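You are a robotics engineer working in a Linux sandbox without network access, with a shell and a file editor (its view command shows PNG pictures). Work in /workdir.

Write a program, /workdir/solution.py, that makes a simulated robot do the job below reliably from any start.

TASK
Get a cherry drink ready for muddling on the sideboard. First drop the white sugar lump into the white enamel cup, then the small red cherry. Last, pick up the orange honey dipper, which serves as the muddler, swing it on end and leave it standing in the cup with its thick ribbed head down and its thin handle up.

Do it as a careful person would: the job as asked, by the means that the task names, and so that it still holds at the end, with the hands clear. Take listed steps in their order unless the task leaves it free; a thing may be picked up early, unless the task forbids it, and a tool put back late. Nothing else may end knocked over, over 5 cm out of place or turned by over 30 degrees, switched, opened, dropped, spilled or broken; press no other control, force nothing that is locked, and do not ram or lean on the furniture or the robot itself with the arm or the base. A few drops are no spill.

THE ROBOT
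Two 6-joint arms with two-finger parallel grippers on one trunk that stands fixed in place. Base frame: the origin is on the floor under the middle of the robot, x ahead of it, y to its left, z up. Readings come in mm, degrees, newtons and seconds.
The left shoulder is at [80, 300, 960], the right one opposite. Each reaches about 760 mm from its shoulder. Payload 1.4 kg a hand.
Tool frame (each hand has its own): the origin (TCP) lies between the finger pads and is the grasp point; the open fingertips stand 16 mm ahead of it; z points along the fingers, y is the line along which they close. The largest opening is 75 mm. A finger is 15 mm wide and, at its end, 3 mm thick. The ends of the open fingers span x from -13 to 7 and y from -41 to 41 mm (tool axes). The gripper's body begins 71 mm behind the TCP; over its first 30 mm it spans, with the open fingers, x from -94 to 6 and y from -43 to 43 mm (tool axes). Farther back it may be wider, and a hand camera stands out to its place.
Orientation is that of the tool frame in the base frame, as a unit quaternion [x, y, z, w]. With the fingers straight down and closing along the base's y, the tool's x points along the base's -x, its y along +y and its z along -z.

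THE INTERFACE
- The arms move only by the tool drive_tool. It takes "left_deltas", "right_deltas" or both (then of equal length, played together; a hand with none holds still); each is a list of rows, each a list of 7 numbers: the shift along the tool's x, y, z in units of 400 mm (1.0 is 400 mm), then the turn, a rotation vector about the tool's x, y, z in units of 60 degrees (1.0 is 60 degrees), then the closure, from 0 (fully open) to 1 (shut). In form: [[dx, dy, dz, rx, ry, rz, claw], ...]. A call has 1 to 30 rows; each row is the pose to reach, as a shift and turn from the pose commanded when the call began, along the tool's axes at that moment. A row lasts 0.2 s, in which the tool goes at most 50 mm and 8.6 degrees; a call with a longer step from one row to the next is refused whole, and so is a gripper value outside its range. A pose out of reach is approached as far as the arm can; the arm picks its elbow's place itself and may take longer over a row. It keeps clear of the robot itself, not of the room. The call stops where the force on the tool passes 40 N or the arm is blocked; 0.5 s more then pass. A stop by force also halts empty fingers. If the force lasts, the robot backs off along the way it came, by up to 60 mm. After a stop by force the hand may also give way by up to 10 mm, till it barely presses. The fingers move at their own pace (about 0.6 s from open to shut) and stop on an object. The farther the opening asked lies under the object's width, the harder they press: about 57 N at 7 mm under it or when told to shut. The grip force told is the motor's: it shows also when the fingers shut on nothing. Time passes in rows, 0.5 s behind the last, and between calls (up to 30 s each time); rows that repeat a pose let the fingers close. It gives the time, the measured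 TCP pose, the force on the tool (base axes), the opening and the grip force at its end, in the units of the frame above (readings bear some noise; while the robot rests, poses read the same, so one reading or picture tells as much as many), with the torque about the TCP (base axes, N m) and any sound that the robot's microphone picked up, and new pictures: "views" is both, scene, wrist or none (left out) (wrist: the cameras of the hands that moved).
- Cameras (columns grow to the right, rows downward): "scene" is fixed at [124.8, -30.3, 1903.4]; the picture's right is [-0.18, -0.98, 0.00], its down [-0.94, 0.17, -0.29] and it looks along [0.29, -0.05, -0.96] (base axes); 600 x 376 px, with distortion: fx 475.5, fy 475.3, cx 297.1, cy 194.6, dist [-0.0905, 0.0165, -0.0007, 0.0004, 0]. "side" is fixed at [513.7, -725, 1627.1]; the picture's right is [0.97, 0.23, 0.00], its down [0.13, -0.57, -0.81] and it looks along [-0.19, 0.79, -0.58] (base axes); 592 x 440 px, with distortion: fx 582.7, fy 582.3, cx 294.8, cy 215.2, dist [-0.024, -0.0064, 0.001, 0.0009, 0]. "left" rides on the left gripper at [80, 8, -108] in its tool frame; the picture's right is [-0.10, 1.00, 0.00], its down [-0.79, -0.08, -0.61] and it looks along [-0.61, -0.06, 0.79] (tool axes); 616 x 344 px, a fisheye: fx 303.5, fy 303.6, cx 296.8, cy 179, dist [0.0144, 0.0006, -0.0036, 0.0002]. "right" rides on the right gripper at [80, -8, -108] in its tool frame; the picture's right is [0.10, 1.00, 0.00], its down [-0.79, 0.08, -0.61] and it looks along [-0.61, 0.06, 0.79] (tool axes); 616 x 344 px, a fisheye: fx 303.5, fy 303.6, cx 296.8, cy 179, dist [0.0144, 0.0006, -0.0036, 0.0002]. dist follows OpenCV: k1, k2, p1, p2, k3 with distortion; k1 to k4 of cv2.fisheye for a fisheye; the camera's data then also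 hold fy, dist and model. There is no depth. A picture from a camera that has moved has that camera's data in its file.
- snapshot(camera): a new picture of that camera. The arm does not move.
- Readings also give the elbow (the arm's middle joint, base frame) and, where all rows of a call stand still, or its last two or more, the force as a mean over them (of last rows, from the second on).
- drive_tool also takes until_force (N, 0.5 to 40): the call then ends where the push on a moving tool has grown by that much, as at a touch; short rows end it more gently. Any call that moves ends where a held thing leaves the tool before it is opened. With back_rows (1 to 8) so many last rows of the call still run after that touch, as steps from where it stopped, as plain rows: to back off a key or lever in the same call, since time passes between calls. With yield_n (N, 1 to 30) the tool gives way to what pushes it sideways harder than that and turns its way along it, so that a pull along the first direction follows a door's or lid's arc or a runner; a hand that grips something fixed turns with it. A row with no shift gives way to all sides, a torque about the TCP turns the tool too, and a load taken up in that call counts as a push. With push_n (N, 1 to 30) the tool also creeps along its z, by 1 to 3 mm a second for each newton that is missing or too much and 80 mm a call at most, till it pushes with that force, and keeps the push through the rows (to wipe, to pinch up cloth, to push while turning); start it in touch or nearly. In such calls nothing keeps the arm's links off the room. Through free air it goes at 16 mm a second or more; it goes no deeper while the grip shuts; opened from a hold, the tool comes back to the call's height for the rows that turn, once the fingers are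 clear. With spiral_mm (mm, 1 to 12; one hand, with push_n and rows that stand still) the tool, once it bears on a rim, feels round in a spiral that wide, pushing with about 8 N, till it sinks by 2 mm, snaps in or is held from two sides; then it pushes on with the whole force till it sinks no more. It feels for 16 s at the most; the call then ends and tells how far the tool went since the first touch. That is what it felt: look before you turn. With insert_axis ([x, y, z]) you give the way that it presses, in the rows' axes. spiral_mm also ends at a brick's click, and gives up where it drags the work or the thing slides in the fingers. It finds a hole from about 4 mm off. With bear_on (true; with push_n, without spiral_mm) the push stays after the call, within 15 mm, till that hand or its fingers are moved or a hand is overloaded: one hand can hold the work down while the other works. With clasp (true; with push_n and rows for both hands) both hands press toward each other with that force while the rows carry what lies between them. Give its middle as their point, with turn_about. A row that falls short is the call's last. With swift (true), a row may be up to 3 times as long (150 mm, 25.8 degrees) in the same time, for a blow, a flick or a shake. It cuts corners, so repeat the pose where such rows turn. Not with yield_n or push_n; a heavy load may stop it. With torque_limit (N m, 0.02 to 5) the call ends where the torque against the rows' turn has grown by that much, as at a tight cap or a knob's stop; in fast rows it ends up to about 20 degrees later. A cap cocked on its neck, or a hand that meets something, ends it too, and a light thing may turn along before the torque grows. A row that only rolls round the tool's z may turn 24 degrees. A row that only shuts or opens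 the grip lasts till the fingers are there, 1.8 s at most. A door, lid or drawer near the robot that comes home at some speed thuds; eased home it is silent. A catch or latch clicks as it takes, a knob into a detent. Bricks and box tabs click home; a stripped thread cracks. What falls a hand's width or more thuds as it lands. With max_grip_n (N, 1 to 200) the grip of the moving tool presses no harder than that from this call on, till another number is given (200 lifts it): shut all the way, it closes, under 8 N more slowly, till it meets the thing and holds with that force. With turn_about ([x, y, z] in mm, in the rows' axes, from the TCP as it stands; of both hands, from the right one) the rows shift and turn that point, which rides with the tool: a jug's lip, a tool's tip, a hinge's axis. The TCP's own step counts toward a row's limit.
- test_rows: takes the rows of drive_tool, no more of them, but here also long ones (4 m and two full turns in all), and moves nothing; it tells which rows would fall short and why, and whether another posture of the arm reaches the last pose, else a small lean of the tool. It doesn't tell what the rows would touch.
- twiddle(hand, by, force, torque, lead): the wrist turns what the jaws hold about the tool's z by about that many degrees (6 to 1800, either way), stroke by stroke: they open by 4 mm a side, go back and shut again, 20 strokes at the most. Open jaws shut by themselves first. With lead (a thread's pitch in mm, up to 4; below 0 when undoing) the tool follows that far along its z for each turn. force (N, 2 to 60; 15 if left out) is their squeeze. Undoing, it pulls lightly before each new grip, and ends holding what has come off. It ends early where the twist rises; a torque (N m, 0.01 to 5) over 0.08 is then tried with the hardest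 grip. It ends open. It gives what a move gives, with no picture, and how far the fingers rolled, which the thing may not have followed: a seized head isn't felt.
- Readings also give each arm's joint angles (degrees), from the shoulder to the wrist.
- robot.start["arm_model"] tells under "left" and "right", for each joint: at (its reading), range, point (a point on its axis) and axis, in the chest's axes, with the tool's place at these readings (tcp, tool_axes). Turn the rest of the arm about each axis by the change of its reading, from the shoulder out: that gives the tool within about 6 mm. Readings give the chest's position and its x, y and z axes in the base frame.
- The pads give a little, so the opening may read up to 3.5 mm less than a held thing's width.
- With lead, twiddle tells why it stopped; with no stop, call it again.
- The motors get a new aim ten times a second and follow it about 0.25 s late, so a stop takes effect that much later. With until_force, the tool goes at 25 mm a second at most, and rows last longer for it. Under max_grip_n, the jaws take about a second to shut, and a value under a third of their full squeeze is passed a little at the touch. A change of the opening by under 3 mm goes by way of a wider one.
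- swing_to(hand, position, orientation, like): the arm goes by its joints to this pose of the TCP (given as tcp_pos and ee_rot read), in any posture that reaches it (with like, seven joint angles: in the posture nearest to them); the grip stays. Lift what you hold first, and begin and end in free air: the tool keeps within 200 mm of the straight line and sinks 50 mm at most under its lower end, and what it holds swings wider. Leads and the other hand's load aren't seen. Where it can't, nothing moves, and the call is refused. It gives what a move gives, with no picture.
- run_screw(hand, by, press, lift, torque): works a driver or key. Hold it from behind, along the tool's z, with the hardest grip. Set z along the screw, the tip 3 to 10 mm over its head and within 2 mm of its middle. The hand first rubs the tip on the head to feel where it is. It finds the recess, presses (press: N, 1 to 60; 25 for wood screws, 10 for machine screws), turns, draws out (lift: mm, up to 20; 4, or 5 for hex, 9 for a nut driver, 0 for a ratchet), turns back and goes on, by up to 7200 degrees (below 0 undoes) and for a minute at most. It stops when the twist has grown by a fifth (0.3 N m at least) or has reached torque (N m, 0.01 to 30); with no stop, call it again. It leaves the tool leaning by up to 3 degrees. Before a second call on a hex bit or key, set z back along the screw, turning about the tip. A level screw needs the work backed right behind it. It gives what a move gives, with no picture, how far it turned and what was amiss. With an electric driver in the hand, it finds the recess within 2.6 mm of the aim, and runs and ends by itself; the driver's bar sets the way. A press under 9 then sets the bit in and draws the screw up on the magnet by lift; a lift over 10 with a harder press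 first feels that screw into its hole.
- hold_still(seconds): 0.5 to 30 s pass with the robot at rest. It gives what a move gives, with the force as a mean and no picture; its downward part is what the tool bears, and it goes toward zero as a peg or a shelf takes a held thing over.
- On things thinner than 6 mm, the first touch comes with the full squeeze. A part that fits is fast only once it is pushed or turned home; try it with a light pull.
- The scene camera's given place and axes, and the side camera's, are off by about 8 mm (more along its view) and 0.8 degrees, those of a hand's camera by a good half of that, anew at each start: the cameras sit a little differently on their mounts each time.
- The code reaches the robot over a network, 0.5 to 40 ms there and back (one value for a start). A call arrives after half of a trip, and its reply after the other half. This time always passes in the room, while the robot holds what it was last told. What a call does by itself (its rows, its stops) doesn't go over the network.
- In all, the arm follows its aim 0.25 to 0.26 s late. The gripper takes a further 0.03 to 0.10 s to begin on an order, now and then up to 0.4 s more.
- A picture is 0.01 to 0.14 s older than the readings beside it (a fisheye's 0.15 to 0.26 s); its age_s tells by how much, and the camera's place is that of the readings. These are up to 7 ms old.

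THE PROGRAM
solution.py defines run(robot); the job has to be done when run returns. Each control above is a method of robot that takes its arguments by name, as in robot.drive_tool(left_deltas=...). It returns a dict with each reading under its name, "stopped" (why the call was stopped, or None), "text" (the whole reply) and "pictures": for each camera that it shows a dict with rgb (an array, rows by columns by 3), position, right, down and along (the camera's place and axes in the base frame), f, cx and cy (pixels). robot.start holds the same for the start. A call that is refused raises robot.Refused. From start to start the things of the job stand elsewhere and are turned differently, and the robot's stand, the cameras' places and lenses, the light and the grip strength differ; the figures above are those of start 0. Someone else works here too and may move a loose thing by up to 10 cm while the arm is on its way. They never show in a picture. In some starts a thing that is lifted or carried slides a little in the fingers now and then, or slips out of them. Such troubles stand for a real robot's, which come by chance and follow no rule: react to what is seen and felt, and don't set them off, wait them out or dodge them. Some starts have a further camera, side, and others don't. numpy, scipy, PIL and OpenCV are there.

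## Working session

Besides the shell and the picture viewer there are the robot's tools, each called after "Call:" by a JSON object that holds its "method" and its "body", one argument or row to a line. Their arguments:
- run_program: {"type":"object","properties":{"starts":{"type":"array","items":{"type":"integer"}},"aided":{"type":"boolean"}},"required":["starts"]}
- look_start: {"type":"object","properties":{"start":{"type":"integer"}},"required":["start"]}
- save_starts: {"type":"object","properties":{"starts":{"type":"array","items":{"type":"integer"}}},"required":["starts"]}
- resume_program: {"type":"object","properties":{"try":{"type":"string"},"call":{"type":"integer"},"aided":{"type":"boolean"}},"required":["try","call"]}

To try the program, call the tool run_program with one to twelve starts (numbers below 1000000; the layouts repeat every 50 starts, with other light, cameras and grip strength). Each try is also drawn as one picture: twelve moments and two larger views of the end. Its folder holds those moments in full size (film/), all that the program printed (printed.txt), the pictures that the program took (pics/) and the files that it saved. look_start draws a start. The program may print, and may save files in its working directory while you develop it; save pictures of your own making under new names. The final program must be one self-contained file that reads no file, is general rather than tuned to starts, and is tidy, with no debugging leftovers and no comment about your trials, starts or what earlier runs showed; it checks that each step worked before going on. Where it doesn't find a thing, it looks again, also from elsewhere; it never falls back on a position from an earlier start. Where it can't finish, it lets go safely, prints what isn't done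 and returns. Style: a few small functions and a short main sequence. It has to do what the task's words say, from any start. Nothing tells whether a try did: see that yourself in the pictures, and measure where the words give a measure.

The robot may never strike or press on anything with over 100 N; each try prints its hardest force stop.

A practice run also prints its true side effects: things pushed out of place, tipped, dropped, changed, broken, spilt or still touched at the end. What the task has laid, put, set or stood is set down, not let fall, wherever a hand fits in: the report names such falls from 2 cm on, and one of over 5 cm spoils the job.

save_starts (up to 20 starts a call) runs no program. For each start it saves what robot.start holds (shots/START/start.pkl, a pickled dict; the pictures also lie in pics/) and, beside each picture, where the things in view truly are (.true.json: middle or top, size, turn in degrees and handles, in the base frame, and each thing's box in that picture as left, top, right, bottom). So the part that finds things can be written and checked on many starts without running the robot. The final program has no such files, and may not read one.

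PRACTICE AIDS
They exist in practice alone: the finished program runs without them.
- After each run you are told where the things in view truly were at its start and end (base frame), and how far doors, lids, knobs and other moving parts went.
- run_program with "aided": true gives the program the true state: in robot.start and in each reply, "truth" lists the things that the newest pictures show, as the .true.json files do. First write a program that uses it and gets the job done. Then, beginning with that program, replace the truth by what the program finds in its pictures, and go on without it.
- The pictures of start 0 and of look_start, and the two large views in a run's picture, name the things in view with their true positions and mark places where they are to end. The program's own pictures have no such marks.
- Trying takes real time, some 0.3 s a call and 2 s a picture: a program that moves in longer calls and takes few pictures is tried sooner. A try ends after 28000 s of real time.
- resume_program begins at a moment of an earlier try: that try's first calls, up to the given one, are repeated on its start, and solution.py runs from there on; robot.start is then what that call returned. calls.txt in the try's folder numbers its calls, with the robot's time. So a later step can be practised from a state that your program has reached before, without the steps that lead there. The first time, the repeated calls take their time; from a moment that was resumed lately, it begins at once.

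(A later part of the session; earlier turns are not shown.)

```bash
cd /workdir && cat dev/p2_see.py dev/p3_map.py
```

```text
# ---------------------------------------------------------------- pictures

Sighting = namedtuple("Sighting", "pose support")


class View:
    """A picture, with the pose its camera truly had and a mask of what is hidden in it."""

    def __init__(self, picture, pose):
        self.pose, self.fisheye = pose, picture["model"] == "fisheye"
        self.matrix = np.array([[picture["f"], 0, picture["cx"]], [0, picture["fy"], picture["cy"]], [0, 0, 1.0]])
        self.dist = np.array(picture["dist"], float)
        self.rgb = picture["rgb"].astype(np.float32)
        self.hidden = np.zeros(self.rgb.shape[:2], np.uint8)
        r, g, b = cv2.split(np.log(cv2.GaussianBlur(self.rgb, (0, 0), 0.7) + 4))
        self.wood = (r - g > 0.36) & (r > 3.3)
        pale, red = 1.4 * g - r, r + b - 2 * g
        self.likeness = {SUGAR: pale, CUP: pale, CHERRY: red, DIPPER: 0.3 * g - red}

    def range_to(self, pose):
        return np.linalg.norm(pose[:3, 3] - self.pose[:3, 3])

    def pixels(self, points):
        local = apply(np.linalg.inv(self.pose), points)
        local[..., 2] = np.maximum(local[..., 2], 0.4 * np.hypot(local[..., 0], local[..., 1]) + 1e-6)
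        lens = cv2.fisheye if self.fisheye else cv2
        uv = lens.projectPoints(local.reshape(-1, 1, 3), np.zeros(3), np.zeros(3), self.matrix, self.dist)[0]
        return uv.reshape(local.shape[:-1] + (2,))

    def rays(self, uv):
        lens = cv2.fisheye if self.fisheye else cv2
        flat = lens.undistortPoints(np.reshape(uv, (-1, 1, 2)).astype(float), self.matrix, self.dist)[:, 0]
        return unit(np.c_[flat, np.ones(len(flat))] @ self.pose[:3, :3].T)

    def at_height(self, uv, z):
        rays = self.rays(uv)
        return self.pose[:3, 3] + rays * (z - self.pose[2, 3]) / np.minimum(rays[:, 2:], -1e-6)

    def hide(self, points):
        hull = cv2.convexHull(self.pixels(points).round().astype(np.int32))
        cv2.fillConvexPoly(self.hidden, hull, 1)
        cv2.polylines(self.hidden, [hull], True, 1, 5)

    def shows(self, uv):
        return sample(1 - self.hidden, uv, 0) > 0


def sample(image, uv, order=1):
    return map_coordinates(image, [uv[..., 1], uv[..., 0]], order=order, mode="nearest" if order else "constant")


def outline(view, name, pose):
    """Points on a thing's silhouette: in its own frame, in the picture, and their outward normals."""
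    parts = [view.pixels(apply(pose, part)).astype(np.float32) for part in SHAPES[name]]
    hulls = [cv2.convexHull(uv, returnPoints=False)[:, 0] for uv in parts]
    rows = []
    for part, uv, hull in zip(SHAPES[name], parts, hulls):
        loop = np.r_[hull, hull[0]]
        sides = np.diff(uv[loop], axis=0)
        along = np.r_[0, np.cumsum(np.linalg.norm(sides, axis=1) + 1e-6)]
        stops = np.linspace(0, along[-1], int(np.clip(along[-1] / 2.5, 20, 70)), endpoint=False)
        points = np.stack([np.interp(stops, along, column) for column in part[loop].T], -1)
        sides = (sides / np.diff(along)[:, None])[np.searchsorted(along, stops, "right") - 1]
        others = [u[h] for u, h in zip(parts, hulls) if u is not uv]
        for point, pixel, side in zip(points, view.pixels(apply(pose, points)), sides):
            if all(cv2.pointPolygonTest(other, tuple(pixel), True) < -1 for other in others):
                rows.append([*point, *pixel, side[1], -side[0]])
    return np.split(np.reshape(rows, (-1, 7)), [3, 5], axis=1)


def visible(view, name, pose):
    """The share of a thing's silhouette that the picture shows."""
    return view.shows(outline(view, name, pose)[1]).mean()


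def slide(view, name, pose, radius):
    """Slide a silhouette over the picture to where it stands out most; gives that contrast and pose."""
    _, uv, normals = outline(view, name, pose)
    steps = np.linspace(-radius, radius, 2 * int(np.clip(radius / 2, 3, 20)) + 1)
    shifts = np.stack(grid(steps, steps), -1)
    spots, across = uv + shifts[:, None], normals * np.clip(np.ptp(uv, axis=0).max() / 20, 1.5, 4)
    fall = sample(view.likeness[name], spots - across) - sample(view.likeness[name], spots + across)
    contrast = (np.clip(fall, -0.6, 0.6) * view.shows(spots)).mean(1)
    ray = view.rays(view.pixels([pose[:3, 3]]) + shifts[contrast.argmax()])[0]
    return contrast.max(), placed(pose, view.pose[:3, 3] + ray * view.range_to(pose))


def edges(view, name, uv, normals, reach):
    """The thing's edge along each normal, and whether there is one."""
    offsets = np.arange(-reach - 2.5, reach + 2.6, 0.5)
    lines = uv[:, None] + offsets[:, None] * normals[:, None]
    colours = np.stack([sample(channel, lines) for channel in cv2.split(view.rgb)], -1)
    slope = np.linalg.norm(gaussian_filter1d(colours, 1.6, axis=1, order=1), axis=2)[:, 4:-4]
    likeness = sample(view.likeness[name], lines)
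    fall = np.clip(likeness[:, :-8] - likeness[:, 8:], 0, 0.6)
    best = (np.sqrt(slope) * fall).argmax(1)
    weights = slope * (abs(np.arange(slope.shape[1]) - best[:, None]) <= 3)
    weights = np.maximum(weights - weights.max(1, keepdims=True) / 2, 1e-9)
    found = uv + normals * (weights @ offsets[4:-4] / weights.sum(1))[:, None]
    return found, (fall[np.arange(len(uv)), best] > 0.15) & view.shows(found + 2 * normals)


def align(view, name, pose, freedom):
    """Fit a silhouette to the edges. Each row of `freedom` is a likely change of the pose."""
    x = np.zeros(len(freedom))
    for reach in (6, 3, 2):
        points, uv, normals = outline(view, name, nudged(pose, x @ freedom))
        found, good = edges(view, name, uv, normals, reach)
        if good.sum() < 10:
            return Sighting(pose, 0.0)

        def misfit(x):
            moved = view.pixels(apply(nudged(pose, x @ freedom), points[good]))
            return np.r_[np.arcsinh(((moved - found[good]) * normals[good]).sum(1)), x]

        fit = least_squares(misfit, x, max_nfev=12)
        x = fit.x
    close = abs(fit.fun[:good.sum()]) < 1.25
    return Sighting(nudged(pose, x @ freedom), close.sum() / max(view.shows(uv).sum(), len(uv) / 2))


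def match(view, name, pose, radius):
    """The best fit of a thing that rests on the sideboard near this pose, turned in any way."""
    pose = slide(view, name, pose, radius)[1]
    tries = [slide(view, name, placed(posture, pose[:3, 3]), 5) for posture in POSTURES[name]]
    pose = max(tries, key=lambda pair: pair[0] - 0.01 * resting_height(name, pair[1]))[1]
    loose = 0.02 * view.range_to(pose)
    freedom = np.diag([loose, loose, loose, 0, 0, 10.0 * (len(POSTURES[name]) > 1)])
    return align(view, name, pose, freedom[freedom.any(1)])


def blobs(view, name):
    """Places on the sideboard where a patch has about the colour and size of the thing."""
    likeness, posture = view.likeness[name], POSTURES[name][0]
    plain = np.median(likeness[view.wood]) if view.wood.any() else 0.0
    places = []
    for level in (0.35, 0.55, 0.8):
        mask = (likeness > plain + level) & (view.hidden == 0)
        _, _, stats, centres = cv2.connectedComponentsWithStats(mask.astype(np.uint8))
        for area, place in zip(stats[1:, 4], view.at_height(centres, resting_height(name, posture))[1:]):
            if area < 8 or (place[:2] < WORK_AREA[0]).any() or (place[:2] > WORK_AREA[1]).any():
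                continue
            shape = view.pixels(apply(placed(posture, place), SHAPES[name][0])).astype(np.float32)
            new = all(np.linalg.norm(place - other) > 8 for other in places)
            if new and 0.3 < area / (cv2.contourArea(cv2.convexHull(shape)) + 1) < 2.2:
                places.append(place)
    return places


def standing_out(view, name, pose):
    """By how much a thing's colour differs from the wood round it, and the share of wood there."""
    _, uv, normals = outline(view, name, pose)
    size = np.ptp(uv, axis=0).max()
    within, around = uv - normals * np.clip(size / 12, 2, 5), uv + normals * np.clip(size / 4, 4, 12)
    wood, shown = sample(view.wood.astype(np.uint8), around, 0) > 0, view.shows(within)
    if not (wood.any() and shown.any()):
        return 0.0, 0.0
    inner, outer = sample(view.likeness[name], within[shown]), sample(view.likeness[name], around[wood])
    return np.median(inner) - np.median(outer), wood.sum() / max(view.shows(around).sum(), 1)


def detect(view, name):
    """Search the whole picture for a thing."""
    best, least = None, 0.0
    for place in blobs(view, name):
        pose = placed(POSTURES[name][0], place)
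        if standing_out(view, name, pose)[1] > 0.25:
            seen = match(view, name, pose, 5)
            contrast, wood = standing_out(view, name, seen.pose)
            if min(seen.support, contrast, wood) > 0.45 and seen.support * contrast * wood > least:
                best, least = seen, seen.support * contrast * wood
    return best


def pale_and_bare(view):
    """Which cells of the work area the picture shows as something pale, and which as bare wood all round."""
    uv = view.pixels(CELLS)
    wood, shown = sample(view.wood.astype(np.uint8), uv, 0) > 0, view.shows(uv)
    pale = sample(view.rgb[..., 1], uv) > 1.6 * np.median(view.rgb[..., 1][view.wood])
    return pale & shown & ~wood, binary_erosion(wood & shown, np.ones((3, 3)))


def fingertip_offset(view, tips):
    """How far the camera must be shifted for these fingertips to lie where the picture has them."""
    green, seen = view.rgb[..., 1], []
    for u, v in view.pixels(tips):
        window = cv2.getRectSubPix(green, (81, 71), (u, v))
        window = cv2.resize(window, None, fx=4, fy=4, interpolation=cv2.INTER_CUBIC)
        dark, light = np.percentile(window, [3, 70])
        _, labels, stats, _ = cv2.connectedComponentsWithStats((window < (dark + light) / 2).astype(np.uint8))
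        if light < 2 * dark or len(stats) < 2:
            return None
        rows, columns = np.nonzero(labels == 1 + stats[1:, 4].argmax())
        seen.append([u - 40.4 + columns[rows < rows.min() + 6].mean() / 4, v - 35.5 + rows.min() / 4])
    fit = least_squares(lambda offset: (view.pixels(tips - offset) - seen).ravel(), np.zeros(3))
    return fit.x if abs(fit.fun).max() < 3 and np.linalg.norm(fit.x) < 25 else None


# ---------------------------------------------------------------- what is where

class Map:
    """A Kalman filter over the arms' joint errors, the fixed cameras' errors and the things' places."""

    SLOTS = {"left": slice(0, 6), "right": slice(6, 12), "scene": slice(12, 18), "side": slice(18, 24),
             SUGAR: slice(24, 27), CHERRY: slice(27, 30), CUP: slice(30, 33), DIPPER: slice(33, 36)}

    def __init__(self):
        self.x = np.zeros(36)
        self.cov = np.diag(np.r_[[1.5] * 12, [9, 9, 9, 0.7, 0.7, 0.7] * 2, [0] * 12] ** 2)
        self.resting = {}  # the things known to rest on the sideboard, with their orientations

    def true(self, part, read, x=None):
        """The true pose of a hand or fixed camera that is read at this pose."""
        error = (self.x if x is None else x)[self.SLOTS[part]]
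        if part not in HANDS:
            return nudged(read, error)
        joints = joints_for(part, read)
        return pose_at(part, joints + error) @ np.linalg.inv(pose_at(part, joints)) @ read

    def as_read(self, hand, pose):
        return self.true(hand, pose, -self.x)

    def pose(self, name):
        return placed(self.resting[name], self.x[self.SLOTS[name]])

    def put(self, name, pose, doubt):
        """Forget where a thing was, and believe it near this pose."""
        slot = self.SLOTS[name]
        self.resting[name] = pose
        self.x[slot] = [pose[0, 3], pose[1, 3], resting_height(name, pose)]
        self.cov[slot] = self.cov[:, slot] = 0
        self.cov[slot, slot] = np.diag([doubt, doubt, 0.5]) ** 2

    def loosen(self, part, spread):
        self.cov[self.SLOTS[part], self.SLOTS[part]] += np.diag(np.square(spread))

    def update(self, predict, measured, noise):
        """Take in a measurement, unless it is too far from what predict(x) expects."""
        expected = predict(self.x)
        slopes = np.transpose([predict(self.x + step) - expected for step in np.eye(len(self.x)) / 100]) * 100
        weight = np.linalg.inv(slopes @ self.cov @ slopes.T + noise)
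        surprise = measured - expected
        if surprise @ weight @ surprise > 25:
            return False
        gain = self.cov @ slopes.T @ weight
        self.x += gain @ surprise
        self.cov -= gain @ slopes @ self.cov
        return True

    def sighted(self, name, seen, view, camera_pose):
        """Take in a sighting from a camera whose pose is camera_pose(x). Tells if the thing is where it was."""
        slot, distance = self.SLOTS[name], view.range_to(seen.pose)
        local = apply(np.linalg.inv(view.pose), [seen.pose[:3, 3]])[0]
        across = (0.5 + 0.002 * distance) / seen.support * (1.5 if name == CHERRY else 1)
        noise = across**2 * np.eye(3) + np.outer(local, local) * (0.025 if name == CUP else 0.2) ** 2

        def predict(x):
            return apply(np.linalg.inv(camera_pose(x)), [x[slot]])[0]

        if name in self.resting:
            self.resting[name], self.x[slot][2] = seen.pose, resting_height(name, seen.pose)
            self.loosen(name, [0.3, 0.3, 0])
            if self.update(predict, local, noise):
                return True
        self.put(name, seen.pose, 60)
        self.update(predict, local, noise)
        return False
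```

```bash
cd /workdir && cat dev/p4_arm.py dev/p5_plan.py
```

```text
# ---------------------------------------------------------------- the robot

class Setback(Exception):
    """A step did not work out; it may be tried again."""


Load = namedtuple("Load", "hand name pose")  # a thing in a hand, and its pose in the tool frame


class Cell:
    """The robot, with what it has learnt of itself and of the things."""

    def __init__(self, robot):
        self.robot, self.state, self.map = robot, dict(robot.start), Map()
        self.fixed_cameras = [camera for camera in ("scene", "side") if camera in robot.start["pictures"]]
        self.opening = dict.fromkeys(HANDS, 75.0)
        self.camera_offset = {}
        self.pale, self.bare = np.zeros((2,) + CELLS.shape[:2], bool)
        self.front = np.inf  # the least x at which something has been seen on the sideboard
        self.load, self.in_cup, self.missing = None, [], set(SHAPES)

    def read(self, hand):
        pose = shift(*self.state[hand + "_tcp_pos"])
        pose[:3, :3] = Rotation.from_quat(self.state[hand + "_ee_rot"]).as_matrix()
        return pose

    def pose(self, hand):
        return self.map.true(hand, self.read(hand))

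    def width(self, hand):
        return self.state[hand + "_gripper_width"]

    def holds(self, hand):
        return self.load is not None and self.load.hand == hand

    def carried(self, hand):
        """Points all over a hand and what it holds, in the tool frame."""
        parts = [apply(self.load.pose, part) for part in SHAPES[self.load.name]] if self.holds(hand) else []
        return np.vstack([*hand_parts(hand, self.width(hand)), *parts])

    def drive(self, hand, path, **options):
        """Move a hand through these poses, a row each. Tells why it was stopped, if it was."""
        before = self.read(hand)
        steps = np.linalg.inv(self.map.as_read(hand, self.pose(hand))) @ self.map.as_read(hand, np.array(path))
        turns = Rotation.from_matrix(steps[:, :3, :3]).as_rotvec(degrees=True)
        rows = np.c_[steps[:, :3, 3] / 400, turns / 60, np.full(len(steps), 1 - self.opening[hand] / 75)]
        self.state.update(self.robot.drive_tool(**{hand + "_deltas": rows.tolist()}, **options))
        self.map.loosen(hand, 0.05 * np.sqrt(abs(joints_for(hand, self.read(hand)) - joints_for(hand, before))))
        return self.state["stopped"]

    def follow(self, hand, path):
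        stopped = self.drive(hand, path)
        if stopped:
            raise Setback(stopped)

    def reach(self, hand, goal, tolerance=4.0, step=20):
        """Go straight to a pose, and make up for what the soft joints fall short."""
        for gain in (1, 0.8, 0.8, 0.6, 0.6):
            start = self.pose(hand)
            if separation(start, goal) < tolerance:
                return
            self.follow(hand, line(start, nudged(start, gain * difference(start, goal)), step))
        if separation(self.pose(hand), goal) > tolerance + 8:
            raise Setback(f"the {hand} hand does not get to its place")

    def rise(self, hand):
        """Draw a hand back till it is above everything on the sideboard."""
        start = self.pose(hand)
        lack = TRAVEL_HEIGHT - apply(start, self.carried(hand))[:, 2].min()
        if lack > 10:
            self.follow(hand, line(start, raised(hand, start, lack), 20))

    def travel(self, hand, goal):
        """Swing a hand over everything to a pose, or to the lowest safe one above it."""
        self.rise(hand)
        for _ in range(3):
            path = arc(hand, self.pose(hand), goal, self.carried(hand))
            self.follow(hand, path[:30])
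            if len(path) <= 30:
                return self.reach(hand, path[-1], 10)

    def set_opening(self, hand, opening, **options):
        self.opening[hand] = float(np.clip(opening, 0, 75))
        self.drive(hand, [self.pose(hand)], **options)

    def view(self, camera):
        """A new picture, and its camera's true pose as a function of the filter's state."""
        if camera in HANDS:
            self.robot.hold_still(seconds=0.5)
        self.state.update(self.robot.snapshot(camera=camera))
        picture = self.state["pictures"][camera]
        told = shift(*picture["position"])
        told[:3, :3] = np.transpose([picture["right"], picture["down"], picture["along"]])
        read = self.read(camera) if camera in HANDS else told
        mount = shift(*self.camera_offset.get(camera, np.zeros(3))) @ np.linalg.inv(read) @ told

        def camera_pose(x):
            return self.map.true(camera, read, x) @ mount

        view = View(picture, camera_pose(self.map.x))
        for hand in [camera] if camera in HANDS else HANDS:
            parts = [apply(self.pose(hand), part) for part in hand_parts(hand, self.width(hand))]
            for part in parts[:3] if camera in HANDS else parts + links(hand, self.pose(hand)):
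                view.hide(part)
        return view, camera_pose

    def look(self, *cameras):
        """Bring the map up to date with new pictures; gives the things that are seen where expected."""
        confirmed = set()
        for camera in cameras:
            view, camera_pose = self.view(camera)
            if self.load:
                for part in SHAPES[self.load.name]:
                    view.hide(apply(self.pose(self.load.hand) @ self.load.pose, part))
            for name in sorted(self.map.resting, key=lambda name: view.range_to(self.map.pose(name))):
                if self.track(name, view, camera_pose):
                    confirmed.add(name)
                view.pose = camera_pose(self.map.x)
                if name not in self.missing:
                    for part in SHAPES[name]:
                        view.hide(apply(self.map.pose(name), part))
            for name in sorted(self.missing) if camera != "side" else []:
                seen = detect(view, name)
                if seen:
                    self.map.sighted(name, seen, view, camera_pose)
                    self.missing.discard(name)
                    for part in SHAPES[name]:
                        view.hide(apply(seen.pose, part))
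            pale, bare = pale_and_bare(view)
            self.pale |= pale & (camera in self.fixed_cameras)
            self.bare |= bare
        return confirmed

    def clutter(self):
        """Columns of points over the pale patches that no picture has shown to be wood."""
        cells = CELLS[binary_opening(self.pale & ~self.bare, np.ones((3, 3)))]
        cells = cells[(cells[:, 0] > self.front - 20) | (abs(cells[:, 1]) > 220)]
        return np.vstack([cells + [0, 0, z] for z in (-10, 0, 10, 20, 30)])

    def track(self, name, view, camera_pose):
        """Look for a thing where it should be, and note it as missing if that place is bare."""
        expected = self.map.pose(name)
        if visible(view, name, expected) < 0.55:
            return False
        seen = match(view, name, expected, 36 if view.fisheye else 12)
        if seen.support > 0.4 and visible(view, name, seen.pose) > 0.5:
            self.missing.discard(name)
            return self.map.sighted(name, seen, view, camera_pose)
        if visible(view, name, expected) > 0.8:
            self.missing.add(name)
        return False


# ---------------------------------------------------------------- planning

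TRAVEL_HEIGHT = RIM + 24
DETOUR = 8.0  # the cost of setting a thing down on its way and gripping it anew
PAD_TIP, PAD_AXIS = np.array([0.5, 0, 16]), np.array([0.375, 0, 0.927])  # the middle line of the wedge-shaped pads

Site = namedtuple("Site", "along width opening depth skew force")  # where and how a thing is gripped
HANDLE_END = Site(along=61, width=9.4, opening=28, depth=8, skew=0, force=40)
SITES = {
    SUGAR: [Site(along=0, width=22, opening=52, depth=0, skew=90, force=14)],
    CHERRY: [Site(along=0, width=22, opening=50, depth=4, skew=90, force=12)],
    DIPPER: [HANDLE_END, Site(along=0, width=31, opening=58, depth=7, skew=30, force=25)],
}
Grip = namedtuple("Grip", "cost hand site pose direct")


def separation(start, end):
    """How far two poses are apart, a degree counting as a millimetre."""
    change = difference(start, end)
    return max(np.linalg.norm(change[:3]), np.linalg.norm(change[3:]))


def line(start, end, step):
    change = difference(start, end)
    count = int(min(max(np.linalg.norm(change[:3]) / step, np.linalg.norm(change[3:]) / 5), 29)) + 1
    return [nudged(start, change * (i + 1) / count) for i in range(count)]


def arc(hand, start, goal, points):
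    """The way from pose to pose by the joints, lifted so that these points of the tool pass over everything."""
    poses = pose_at(hand, np.linspace(joints_for(hand, start), joints_for(hand, goal), 200))
    lack = TRAVEL_HEIGHT - apply(poses, points)[..., 2].min(1)
    poses = within_reach(hand, shift(z=np.maximum(lack, 0)) @ poses)
    path = [start]
    for pose in poses:
        change = difference(path[-1], pose)
        if np.linalg.norm(change[:3]) > 28 or np.linalg.norm(change[3:]) > 5.5:
            path += line(path[-1], pose, 40) if len(path) == 1 else [pose]
    return path[1:] + [poses[-1]]


def within_reach(hand, poses):
    """The poses, drawn toward the arm's base as far as it takes."""
    poses = poses.copy()
    for _ in range(40):
        stretched = joints_for(hand, poses)[..., 2:3] < 9
        if not stretched.any():
            break
        poses[..., :2, 3] += 4 * stretched * unit(arm_base(hand)[:2] - poses[..., :2, 3])
    return poses


def raised(hand, poses, height):
    """The poses drawn back by a height, midway between straight up and the way the fingers came."""
    across = poses[..., :3, 1]
    away = UP - across * across[..., 2:] - poses[..., :3, 2]
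    return within_reach(hand, placed(poses, poses[..., :3, 3] + away * height / away[..., 2:]))


def strain(hand, poses):
    """How near the poses bring an arm to its limits: 0 is at ease, infinite is beyond them."""
    joints = joints_for(hand, poses)
    room = np.minimum(joints - JOINT_RANGE[0], JOINT_RANGE[1] - joints).min(-1)
    cramped = np.linalg.norm(poses[..., :2, 3] - arm_base(hand)[:2], axis=-1) < 240
    return np.where((room > 5) & ~cramped, (np.maximum(26 - room, 0) / 16) ** 2, np.inf)


def obstacles(cell, besides, *more):
    """Points on the things that rest on the sideboard, and on the clutter there."""
    things = [apply(cell.map.pose(name), SURFACES[name]) for name in cell.map.resting if name != besides]
    return cKDTree(np.vstack([cell.clutter(), *things, *more]))


def crowding(tree, poses, points, comfort=20):
    """How near these points of the tool come to the obstacles, and how far they stick out beside the robot."""
    points = apply(poses, points)
    gap = tree.query(points, distance_upper_bound=comfort)[0].min(-1)
    outside = (abs(points[..., 1]) * (points[..., 0] > 340)).max(-1) - 340
    cost = (3 * np.maximum(comfort - gap, 0) / comfort) ** 2 + np.maximum(outside, 0) / 15
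    return np.where((gap > 5) & (points[..., 2].min(-1) > TABLE - 3), cost, np.inf)


def approach(hand, tree, poses, opening):
    """How crowded the way down to these poses is."""
    points = np.vstack(hand_parts(hand, opening))
    return np.max([crowding(tree, raised(hand, poses, height), points) for height in (0, 20, 45, 70)], axis=0)


def cheapest(costs, more_cost):
    """The least total cost and its index; the costly part is only worked out where it can matter."""
    best, order = (np.inf, 0), np.argsort(costs)
    for batch in np.split(order, range(60, len(order), 60)):
        if not len(batch) or costs[batch[0]] >= best[0]:
            break
        totals = costs[batch] + more_cost(batch)
        best = min(best, (totals.min(), batch[totals.argmin()]))
    return best


def footing(name, pose):
    """The level frame at a thing's middle, with x along its length."""
    length = pose[:3, 2] if name == DIPPER else pose[:3, 1 if abs(pose[2, 1]) < 0.7 else 0]
    return shift(*pose[:3, 3]) @ turn("z", heading(length))


def grips(hand, name, site, height):
    """Ways to grip a thing whose middle is this high, in its level frame, and how awkward they are."""
    skews = np.arange(0, 360, 15)
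    skews = skews[abs(wrapped(skews, 180)) <= site.skew]
    banks = np.arange(-40, 41, 5) if name == DIPPER else np.arange(-16, 17, 8)
    yaw, tilt, bank = grid(skews, np.arange(-32, 57, 4), banks)
    poses = shift(site.along) @ attitude(yaw, tilt, bank) @ shift(*-PAD_TIP)
    points = np.vstack(hand_parts(hand, site.opening))
    spare = poses[:, 2] @ np.c_[points, np.ones(len(points))].T - 0.035 * np.linalg.norm(points - PAD_TIP, axis=1)
    depth = np.minimum((spare.min(1) + height - TABLE - 1) / -(poses[:, 2, :3] @ PAD_AXIS), 14)
    poses = poses @ shift(*np.outer(PAD_AXIS, depth))
    costs = ((tilt - 15) / 45) ** 2 + (bank / (25 if name == DIPPER else 8)) ** 2
    costs += (np.maximum(site.depth - depth, 0) / 3) ** 2
    if name != CHERRY:
        costs += (wrapped(yaw, 90) / 20) ** 2 + 0.3 * (abs(wrapped(yaw, 180)) > 45)
    return poses[depth > site.depth - 5], costs[depth > site.depth - 5]


def over_rim(poses):
    return shift(z=RIM + 30 - poses[..., 2, 3]) @ poses


def best_drop(cell, hand, opening):
    """The cost and the pose for letting a small thing go as deep in the cup as the fingers fit."""
    cup, tree = cell.map.pose(CUP)[:3, 3], cKDTree(apply(cell.map.pose(CUP), SURFACES[CUP]))
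    yaws = heading(cup - arm_base(hand)) + np.arange(-30, 31, 15)
    yaw, tilt, far, z = grid(yaws, np.arange(10, 76, 5), (0, 6, 12), np.arange(916, 966, 6))
    poses = shift(*cup[:2], z) @ turn("z", yaw) @ shift(far) @ attitude(0, tilt) @ shift(*4 * PAD_AXIS - PAD_TIP)
    points = np.vstack(hand_parts(hand, opening))
    costs = (z - 916) / 8 + strain(hand, poses) + strain(hand, over_rim(poses)) / 2
    cost, best = cheapest(costs, lambda batch: crowding(tree, poses[batch], points, 14))
    return cost, poses[best]


def best_stands(cell, hand, held, spot):
    """For poses of the dipper in a hand, the costs and the hand's poses for standing it on a spot in the cup."""
    poses = shift(*spot, FLOOR + HEAD) @ turn("z", np.arange(0, 360, 8)) @ np.linalg.inv(held)[:, None]
    costs = (strain(hand, poses) + strain(hand, shift(z=RIM + 12 - FLOOR) @ poses)) / 2
    costs, poses = costs.min(1), poses[np.arange(len(held)), costs.argmin(1)]
    tree = cKDTree(apply(cell.map.pose(CUP), SURFACES[CUP]))
    return costs + crowding(tree, poses, np.vstack(hand_parts(hand, 16))), poses


def ways_to_cup(cell, hand, name, site, pose):
    """The grips in a resting thing's level frame, their costs, and the cost of going on to the cup with each."""
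    poses, costs = grips(hand, name, site, pose[2, 3])
    if name != DIPPER:
        onward = best_drop(cell, hand, 32)[0] / 3
    elif site == HANDLE_END:
        held = np.linalg.inv(footing(name, pose) @ poses) @ pose
        onward = best_stands(cell, hand, held, cell.map.pose(CUP)[:2, 3])[0]
    else:
        onward = np.inf
    return poses, costs, np.broadcast_to(onward, costs.shape)


def choose_grip(cell, name):
    """The best grip: one that goes on to the cup, or else one to set the thing down in a handier place."""
    pose, options = cell.map.pose(name), []
    for site in SITES[name]:
        head = [apply(pose, SHAPES[DIPPER][0])] if site == HANDLE_END else []
        tree = obstacles(cell, name, *head)
        for hand in HANDS:
            poses, costs, onward = ways_to_cup(cell, hand, name, site, pose)
            poses = footing(name, pose) @ poses
            costs += strain(hand, poses) + np.minimum(onward, DETOUR)
            cost, best = cheapest(costs, lambda batch: approach(hand, tree, poses[batch], site.opening))
            options.append(Grip(cost, hand, site, poses[best], onward[best] < DETOUR))
    grip = min(options, key=lambda option: option.cost)
    if np.isinf(grip.cost):
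        raise Setback(f"no hand can get at the {name}")
    return grip


def choose_handier_place(cell, was, opening):
    """The pose in which a hand sets its load down, so that some hand can take it on to the cup."""
    hand, name, held = cell.load
    site, tree = SITES[name][0], obstacles(cell, name)
    x, y, yaw = grid(cell.front + np.arange(0, 151, 25), np.arange(-210, 211, 30), np.arange(0, 360, 15))
    places = shift(x, y, was[2, 3]) @ turn("z", yaw)
    poses = places @ np.linalg.inv(footing(name, was)) @ was @ np.linalg.inv(held)
    reachable = np.isfinite(strain(hand, poses))
    places, poses = places[reachable], poses[reachable]
    onward, takers = np.full(len(places), 12 + places[:, 0, 3] / 50), poses.copy()
    for taker in HANDS:
        takes, costs, to_cup = ways_to_cup(cell, taker, name, site, was)
        few = np.argsort(costs + to_cup)[:100]
        takes = places[:, None] @ takes[few]
        totals = (costs + to_cup)[few] + strain(taker, takes)
        better = totals.min(1) < onward
        onward[better], takers[better] = totals.min(1)[better], takes[better, totals.argmin(1)[better]]

    def room(batch):
        roomy = crowding(tree, places[batch], SURFACES[CUP][::9] * [2, 1, 0] + [20, 0, 0])
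        return roomy + approach(hand, tree, poses[batch], opening) + approach(hand, tree, takers[batch], site.opening)

    cost, best = cheapest(onward + strain(hand, poses), room)
    if np.isinf(cost):
        raise Setback(f"there is no place to set the {name} down")
    return poses[best]
```

```bash
cd /workdir && cat dev/p6_job.py dev/p9_dbg.py dev/build.sh dev/vw.py dev/t_plan.py
```

```text
# ---------------------------------------------------------------- the job

def park(cell, hand):
    home = shift(260, 300 * SIDE[hand], 1010) @ attitude(0, 0)
    if separation(cell.pose(hand), home) > 30:
        cell.travel(hand, home)


def viewpoint(hand, point, swing=0, tilt=25, aside=0):
    """A pose from which a hand's camera sees a point on the sideboard, `aside` degrees off its middle."""
    bearing = heading(point - arm_base(hand)) + swing
    pose = shift(*point[:2], 1005) @ turn("z", bearing) @ shift(-25 - 1.5 * max(tilt, 0)) @ attitude(aside, tilt)
    return within_reach(hand, pose)


def calibrate(cell, hand):
    """Find how a hand's camera sits from its fingertips against the wall, then let the map learn the arm."""
    offsets, cell.opening[hand] = [], 75
    for yaw, z in ((15, 1050), (30, 1070), (0, 1080), (40, 1100), (20, 1120)):
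        cell.travel(hand, shift(450, 250 * SIDE[hand], z) @ attitude(-yaw * SIDE[hand], 58))
        tips = (FINGERTIP + [0, cell.width(hand) / 2, 0]) * [[1, 1, 1], [1, -1, 1]]
        offset = fingertip_offset(cell.view(hand)[0], apply(cell.pose(hand), tips))
        if offset is not None:
            offsets.append(offset @ cell.pose(hand)[:3, :3])
            if any(np.linalg.norm(offsets[-1] - other) < 1.5 for other in offsets[:-1]):
                break
    cell.camera_offset[hand] = offsets[-1] if offsets else np.zeros(3)
    middle = np.mean([cell.map.pose(name)[:3, 3] for name in cell.map.resting] or [(550, 0, TABLE)], axis=0)
    for swing, tilt in ((0, 30), (-35, 5), (35, 15)):
        cell.travel(hand, viewpoint(hand, middle, swing * SIDE[hand], tilt))
        cell.look(hand)


def bring_in(cell, hand):
    park(cell, "left" if hand == "right" else "right")
    if hand not in cell.camera_offset:
        calibrate(cell, hand)


def search(cell, name):
    """Make sure that a thing is on the map, looking for it from more and more places."""
    if name in cell.missing:
        for hand in HANDS:
            park(cell, hand)
        cell.look(*cell.fixed_cameras)
    for hand in HANDS:
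        for x, y in ((480, 200), (700, 220), (700, 0), (480, 0)):
            if name in cell.missing and not cell.holds(hand):
                bring_in(cell, hand)
                cell.travel(hand, viewpoint(hand, np.array([x, y * SIDE[hand], TABLE]), tilt=10))
                cell.look(hand)
    return name not in cell.missing


def regripped(cell, name, grip, planned):
    """A grip's pose, shifted along with the thing since it was planned."""
    now, then = footing(name, cell.map.pose(name)), footing(name, planned)
    slip = (now - then)[:3] @ [grip.site.along, 0, 0, 1]
    turned = wrapped(heading(now[:3, 0]) - heading(then[:3, 0]), 360 if name == DIPPER else 180)
    if name in cell.missing or np.linalg.norm(slip) > 15 or abs(turned) > 15:
        raise Setback(f"the {name} is not where it was")
    return shift(*slip) @ grip.pose


def touch_down(cell, hand, goal, beyond):
    """Lower a hand to a pose and a little beyond, till it meets something. Tells whether it did."""
    path = line(cell.pose(hand), shift(z=-beyond) @ goal, 4)
    return cell.drive(hand, path, until_force=4) is not None


def pick_up(cell, name):
    bring_in(cell, choose_grip(cell, name).hand)
    grip, planned = choose_grip(cell, name), cell.map.pose(name)
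    hand, site = grip.hand, grip.site
    bring_in(cell, hand)
    cell.opening[hand] = site.opening
    cell.travel(hand, raised(hand, grip.pose, 92))
    cell.look(*cell.fixed_cameras, hand)
    for height in (45, 18, 6):
        goal = regripped(cell, name, grip, planned)
        if np.isinf(approach(hand, obstacles(cell, name), goal, site.opening)):
            raise Setback(f"the way to the {name} is no longer clear")
        cell.reach(hand, raised(hand, goal, height), 2 + height / 15)
        cell.look(hand)
    goal = regripped(cell, name, grip, planned)
    cell.reach(hand, raised(hand, goal, 6), 2)
    touch_down(cell, hand, goal, 10)
    cell.reach(hand, goal, 1.5)
    cell.set_opening(hand, 0, max_grip_n=site.force)
    if abs(cell.width(hand) - site.width) > site.width / 2 + 2:
        raise Setback(f"the fingers missed the {name}")
    was = cell.map.pose(name)
    cell.load = Load(hand, name, np.linalg.inv(goal) @ was)
    del cell.map.resting[name]
    cell.rise(hand)
    cell.view(hand)
    return grip, was


def let_go(cell, opening):
    hand = cell.load.hand
    cell.set_opening(hand, opening)
    cell.load = None


def set_down(cell, grip, was):
    hand, name, held = cell.load
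    goal = choose_handier_place(cell, was, grip.site.opening)
    cell.travel(hand, raised(hand, goal, 92))
    cell.look(*cell.fixed_cameras)
    cell.reach(hand, raised(hand, goal, 40))
    cell.reach(hand, raised(hand, goal, 12))
    touch_down(cell, hand, goal, 10)
    cell.map.put(name, cell.pose(hand) @ held, 8)
    let_go(cell, grip.site.opening)
    cell.rise(hand)
    cell.look(hand)


def sight_cup(cell):
    hand = cell.load.hand
    cell.travel(hand, viewpoint(hand, cell.map.pose(CUP)[:3, 3], aside=25 * SIDE[hand], tilt=15))
    cell.look(*cell.fixed_cameras, hand)
    if CUP in cell.missing:
        raise Setback("the cup is not where it was")


def drop_in(cell):
    hand, name, _ = cell.load
    sight_cup(cell)
    opening = cell.width(hand) + 10
    cost, goal = best_drop(cell, hand, opening)
    cell.travel(hand, over_rim(goal))
    cell.reach(hand, over_rim(goal), 3)
    cell.look(*cell.fixed_cameras, hand)
    cost, goal = best_drop(cell, hand, opening)
    cell.reach(hand, over_rim(goal), 2.5)
    cell.reach(hand, goal, 3, 10)
    cell.view(hand)
    let_go(cell, opening)
    cell.view(hand)
    cell.reach(hand, over_rim(goal), 8, 10)
    cell.rise(hand)
    cell.in_cup.append(name)


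def stand_in(cell):
    hand, name, held = cell.load
    sight_cup(cell)
    (cost,), (goal,) = best_stands(cell, hand, held[None], cell.map.pose(CUP)[:2, 3])
    above = shift(z=RIM + 12 - FLOOR) @ goal
    cell.travel(hand, above)
    cell.reach(hand, above, 3)
    cell.look(*cell.fixed_cameras, hand)
    cell.reach(hand, shift(z=35) @ goal, 3, 10)
    cell.look(hand)
    touch_down(cell, hand, goal, 8)
    cell.look(*cell.fixed_cameras, hand)
    let_go(cell, 50)
    cell.view(hand)
    start = cell.pose(hand)
    cell.follow(hand, line(start, within_reach(hand, shift(z=20) @ start @ shift(z=-45)), 10))
    cell.rise(hand)
    cell.in_cup.append(name)


def put_in_cup(cell, name):
    for _ in range(6):
        try:
            if not (search(cell, CUP) and search(cell, name)):
                return False
            grip, was = pick_up(cell, name)
            if not grip.direct:
                set_down(cell, grip, was)
            else:
                (stand_in if name == DIPPER else drop_in)(cell)
                return True
        except Setback as setback:
            print(f"{name}: {setback}")
            if cell.load:
                cell.load = None
                cell.missing.add(name)
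            for hand in HANDS:
                cell.set_opening(hand, 55)
                cell.rise(hand)
    return False


def run(robot):
    cell = Cell(robot)
    for hand in HANDS:
        cell.follow(hand, line(cell.pose(hand), shift(z=max(1010 - cell.pose(hand)[2, 3], 0)) @ cell.pose(hand), 30))
    search(cell, CUP)
    cell.front = min(cell.map.pose(name)[0, 3] for name in cell.map.resting)
    for name in (SUGAR, CHERRY, DIPPER):
        if not put_in_cup(cell, name):
            print(f"Not done: the {name} is not in the cup.")
            break
        cell.look("scene")
    for hand in HANDS:
        park(cell, hand)
    cell.look(*cell.fixed_cameras)


# ======== development only
import pickle as _pickle, sys as _sys, traceback as _tb, time as _time
_L, _V, _PIC = [], [], [0]
_NM = {'sugar lump': SUGAR, 'cherry': CHERRY, 'enamel cup': CUP, 'honey dipper': DIPPER}
_TRUTH, _PREV = {}, {}
def _log(*a): _L.append(' '.join(str(x) for x in a))
def _r(v, n=1): return '(' + ' '.join('%.*f' % (n, x) for x in np.ravel(v)) + ')'
def _stack():
    f, out = _sys._getframe(2), []
    while f and len(out) < 6:
        if f.f_code.co_name not in ('drive', 'follow', 'w', 'run', '_run', 'put_in_cup', 'view', 'call', '<module>'): out.append(f.f_code.co_name)
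        if f.f_code.co_name == 'run': break
        f = f.f_back
    return '<'.join(out[:3])
class _Robot:
    def __init__(s, r): s.r, s.start, s.Refused, s.n = r, r.start, r.Refused, 0
    def __getattr__(s, k):
        def call(**kw):
            o = getattr(s.r, k)(**kw); s.n += 1; _PIC[0] = s.n
            for t in o.get('truth') or []:
                if t['name'] in _NM: _TRUTH[_NM[t['name']]] = t
            return o
        return call
def _wrap(owner, name, after):
    f = getattr(owner, name) if owner else globals()[name]
    def w(*a, **k):
        o = f(*a, **k); after(o, *a, **k); return o
    setattr(owner, name, w) if owner else globals().__setitem__(name, w)
def _drive(o, c, h, path, **k):
    P = c.pose(h); low = apply(P, c.carried(h))[:, 2].min() - TABLE
    _log('#%d t%.0f' % (_PIC[0], c.state['time_s']), _stack(), h[0], 'n%d' % len(path), 'at', _r(P[:3, 3], 0), 'err', _r(difference(path[-1], P)), 'low %.1f' % low, 'F', _r(c.state[h + '_ft_force'], 0), 'w', c.width(h), c.state[h + '_grasp_force'], k or '', 'STOP ' + o[8:90] if o else '')
    if separation(path[-1], P) > 16 and not o: _log('   SHORT', [l for l in c.state['text'].split('\n') if not l.startswith(('left_', 'right_', 'chest', 'time_s'))][:3], _r(joints_for(h, P), 0), _r(joints_for(h, path[-1]), 0), c.state[h + '_joint angles'])
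_wrap(Cell, 'drive', _drive)
def _view(o, c, cam, **k):
    _V.append(dict(n=_PIC[0], cam=cam, where=_stack(), picture=c.state['pictures'][cam], pose=o[0].pose.copy(), hidden=o[0].hidden.copy(), truth=dict(_TRUTH), seen=[],
                   map={n: c.map.pose(n) for n in c.map.resting}, tool={h: c.pose(h) for h in HANDS}, width={h: c.width(h) for h in HANDS}, load=tuple(c.load) if c.load else None))
    _log('#%d view%d' % (_PIC[0], len(_V) - 1), cam, _stack(), 'T:' + ' '.join(n[:3] + _r(t['centre'] + [t['tilt']], 0) for n, t in _TRUTH.items() if _PREV.get(n) != t['centre']))
    _PREV.update({n: t['centre'] for n, t in _TRUTH.items()})
_wrap(Cell, 'view', _view)
_s0 = Map.sighted
def _sighted(m, name, seen, view, cp):
    e = -1
    if name in m.resting:
        C = cp(m.x); ray = C[:3, :3] @ view.pose[:3, :3].T @ (seen.pose[:3, 3] - view.pose[:3, 3]); e = np.linalg.norm(np.cross(unit(ray), m.pose(name)[:3, 3] - C[:3, 3]))
    o = _s0(m, name, seen, view, cp); _V[-1]['seen'].append((name, np.linalg.inv(view.pose) @ seen.pose, seen.support))
    _L[-1] += ' | %s e%.1f s%.2f%s' % (name[:3], e, seen.support, '' if o else ' NEW%s' % _r(m.pose(name)[:2, 3], 0)); return o
Map.sighted = _sighted
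_wrap(Cell, 'look', lambda o, c, *a: c.missing and _log('   MISSING', c.missing))
_wrap(None, 'choose_grip', lambda g, c, n: _log('PLAN', n, g.hand, 'direct' if g.direct else 'relay', g.site.along, 'cost %.1f tilt %.0f bank %.0f' % (g.cost, np.degrees(np.arctan2(-g.pose[2, 0], -g.pose[2, 2])), np.degrees(np.arcsin(g.pose[2, 1]))), _r(joints_for(g.hand, g.pose), 0)))
_wrap(None, 'calibrate', lambda o, c, h: _log('CAL', h, _r(c.camera_offset[h]), _r(c.map.x[Map.SLOTS[h]])))
_i0 = Setback.__init__
Setback.__init__ = lambda s, *a: (_log('SETBACK', *a), _i0(s, *a))[1]
_run = run
def run(robot):
    t0 = _time.process_time()
    try: _run(_Robot(robot))
    except Exception:
        _log(_tb.format_exc()); print(_tb.format_exc()[-700:])
    finally:
        _log('CPU %.0f' % (_time.process_time() - t0))
        open('log.txt', 'w').write('\n'.join(_L) + '\n'); _pickle.dump(_V, open('views.pkl', 'wb'))
#!/bin/sh
cd /workdir/dev
if [ "$1" = dbg ]; then cat p[1-6]_*.py p9_dbg.py > ../solution.py; else cat p[1-6]_*.py > ../solution.py; fi
python3 -c "exec(open('/workdir/solution.py').read())" && wc -l ../solution.py
import sys,glob; sys.path.insert(0,'/workdir/dev')
from t_wr import *
def load(run): return pickle.load(open(glob.glob(f'/workdir/runs/{run}*')[0]+'/views.pkl' if '/' not in run else run+'/views.pkl','rb'))
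def mkview(d):
    v=View(d['picture'],d['pose']); v.hidden=d['hidden'].copy(); return v
def show(d,plain=False,W=150):
    v=mkview(d); items=[(n,P,(0,0,255)) for n,P in d['map'].items()]+[(n,v.pose@P,(0,255,0)) for n,P,s in d['seen']]
    if d['load']: items.append((d['load'][1],d['tool'][d['load'][0]]@d['load'][2],(255,255,0)))
    if plain: items=[]; v.hidden[:]=0
    k=1 if v.fisheye else 3
    im=draw(v,items,2 if v.fisheye else 3)
    if not v.fisheye and CUP in d['map']:
        c=v.pixels([d['map'][CUP][:3,3]+[0,0,25]])[0]; im=cv2.getRectSubPix(im,(int(W*1.79)*3,W*3),tuple(c*3))
    return im
if __name__=='__main__':
    V=load(sys.argv[1]); plain='p' in sys.argv[2:]; ks=[int(a) for a in sys.argv[2:] if a!='p']
    mont([show(V[k],plain) for k in ks],'/workdir/dev/a.jpg',cols=3 if len(ks)>4 else 2,size=(500,280) if len(ks)>4 else (700,391),labels=['%d %s %s'%(k,V[k]['cam'],V[k]['where']) for k in ks])
import sys; sys.path.insert(0,'/workdir/dev')
from t_wr import *
for f in('p3_map','p4_arm','p5_plan'): exec(open(f'/workdir/dev/{f}.py').read())
class R_: pass
def mk(i):
    s=pickle.load(open(f'shots/{i}/start.pkl','rb')); r=R_(); r.start=s; c=Cell(r)
    th={t['name']:t for k in('scene','side') for t in json.load(open(f'shots/{i}/pics/000_{k}.true.json'))['things']}
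    p=s['pictures']['scene']; v=View(p,campose(p))
    for n in NM:
        c.map.put(NM[n],true_pose(th[n]),1)
        sn=match(v,NM[n],true_pose(th[n]),14)
        for part in SHAPES[NM[n]]: v.hide(apply(sn.pose,part))
    for h in HANDS:
        for part in [apply(c.pose(h),q) for q in hand_parts(h,75)]+links(h,c.pose(h)): v.hide(part)
    c.front=min(c.map.pose(n)[0,3] for n in SHAPES); c.pale,c.bare=pale_and_bare(v); c.pale[:60,36:100]=0; c.missing=set()
    return c,v
def desc(g):
    P=g.pose; bank=np.degrees(np.arcsin(P[2,1])); tilt=np.degrees(np.arctan2(-P[2,0],-P[2,2]))
    return '%s%s c%.1f t%d b%d e%d'%(g.hand[0],'' if g.direct else '*%d'%g.site.along,g.cost,round(tilt),round(bank),joints_for(g.hand,P)[2])
def sim(c):
    out=[]
    for n in(SUGAR,CHERRY,DIPPER):
        for k in range(4):
            try:
                g=choose_grip(c,n); out.append(desc(g))
                if g.direct: break
                was=c.map.pose(n); c.load=Load(g.hand,n,np.linalg.inv(g.pose)@was)
                P=choose_handier_place(c,was,g.site.opening); c.map.put(n,P@c.load.pose,1); c.load=None; out.append('->(%d,%d)'%tuple(c.map.pose(n)[:2,3]))
            except Setback as e: out.append('FAIL '+str(e)); break
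        else: out.append('FAIL loops')
        del c.map.resting[n]; out.append('|')
    return ' '.join(out)
if __name__=='__main__':
    ims=[]
    for i in range(40):
        c,v=mk(i); t=time.time(); cl=c.clutter()[c.clutter()[:,2]==905]; print(i,((abs(cl[:,1])<200)&(cl[:,0]<700)).sum(),((cl[:,1]<-230)&(cl[:,0]<700)).sum(),sim(c),'%.1fs'%(time.time()-t))
        im=v.rgb[...,::-1].astype(np.uint8).copy(); im[v.hidden>0]//=2
        for u in v.pixels(c.clutter()[c.clutter()[:,2]==905]): cv2.circle(im,tuple(u.round().astype(int).tolist()),1,(255,0,0),-1)
        ims.append(im)
    mont(ims[:20],'dev/a.jpg',cols=4,size=(375,235))
```

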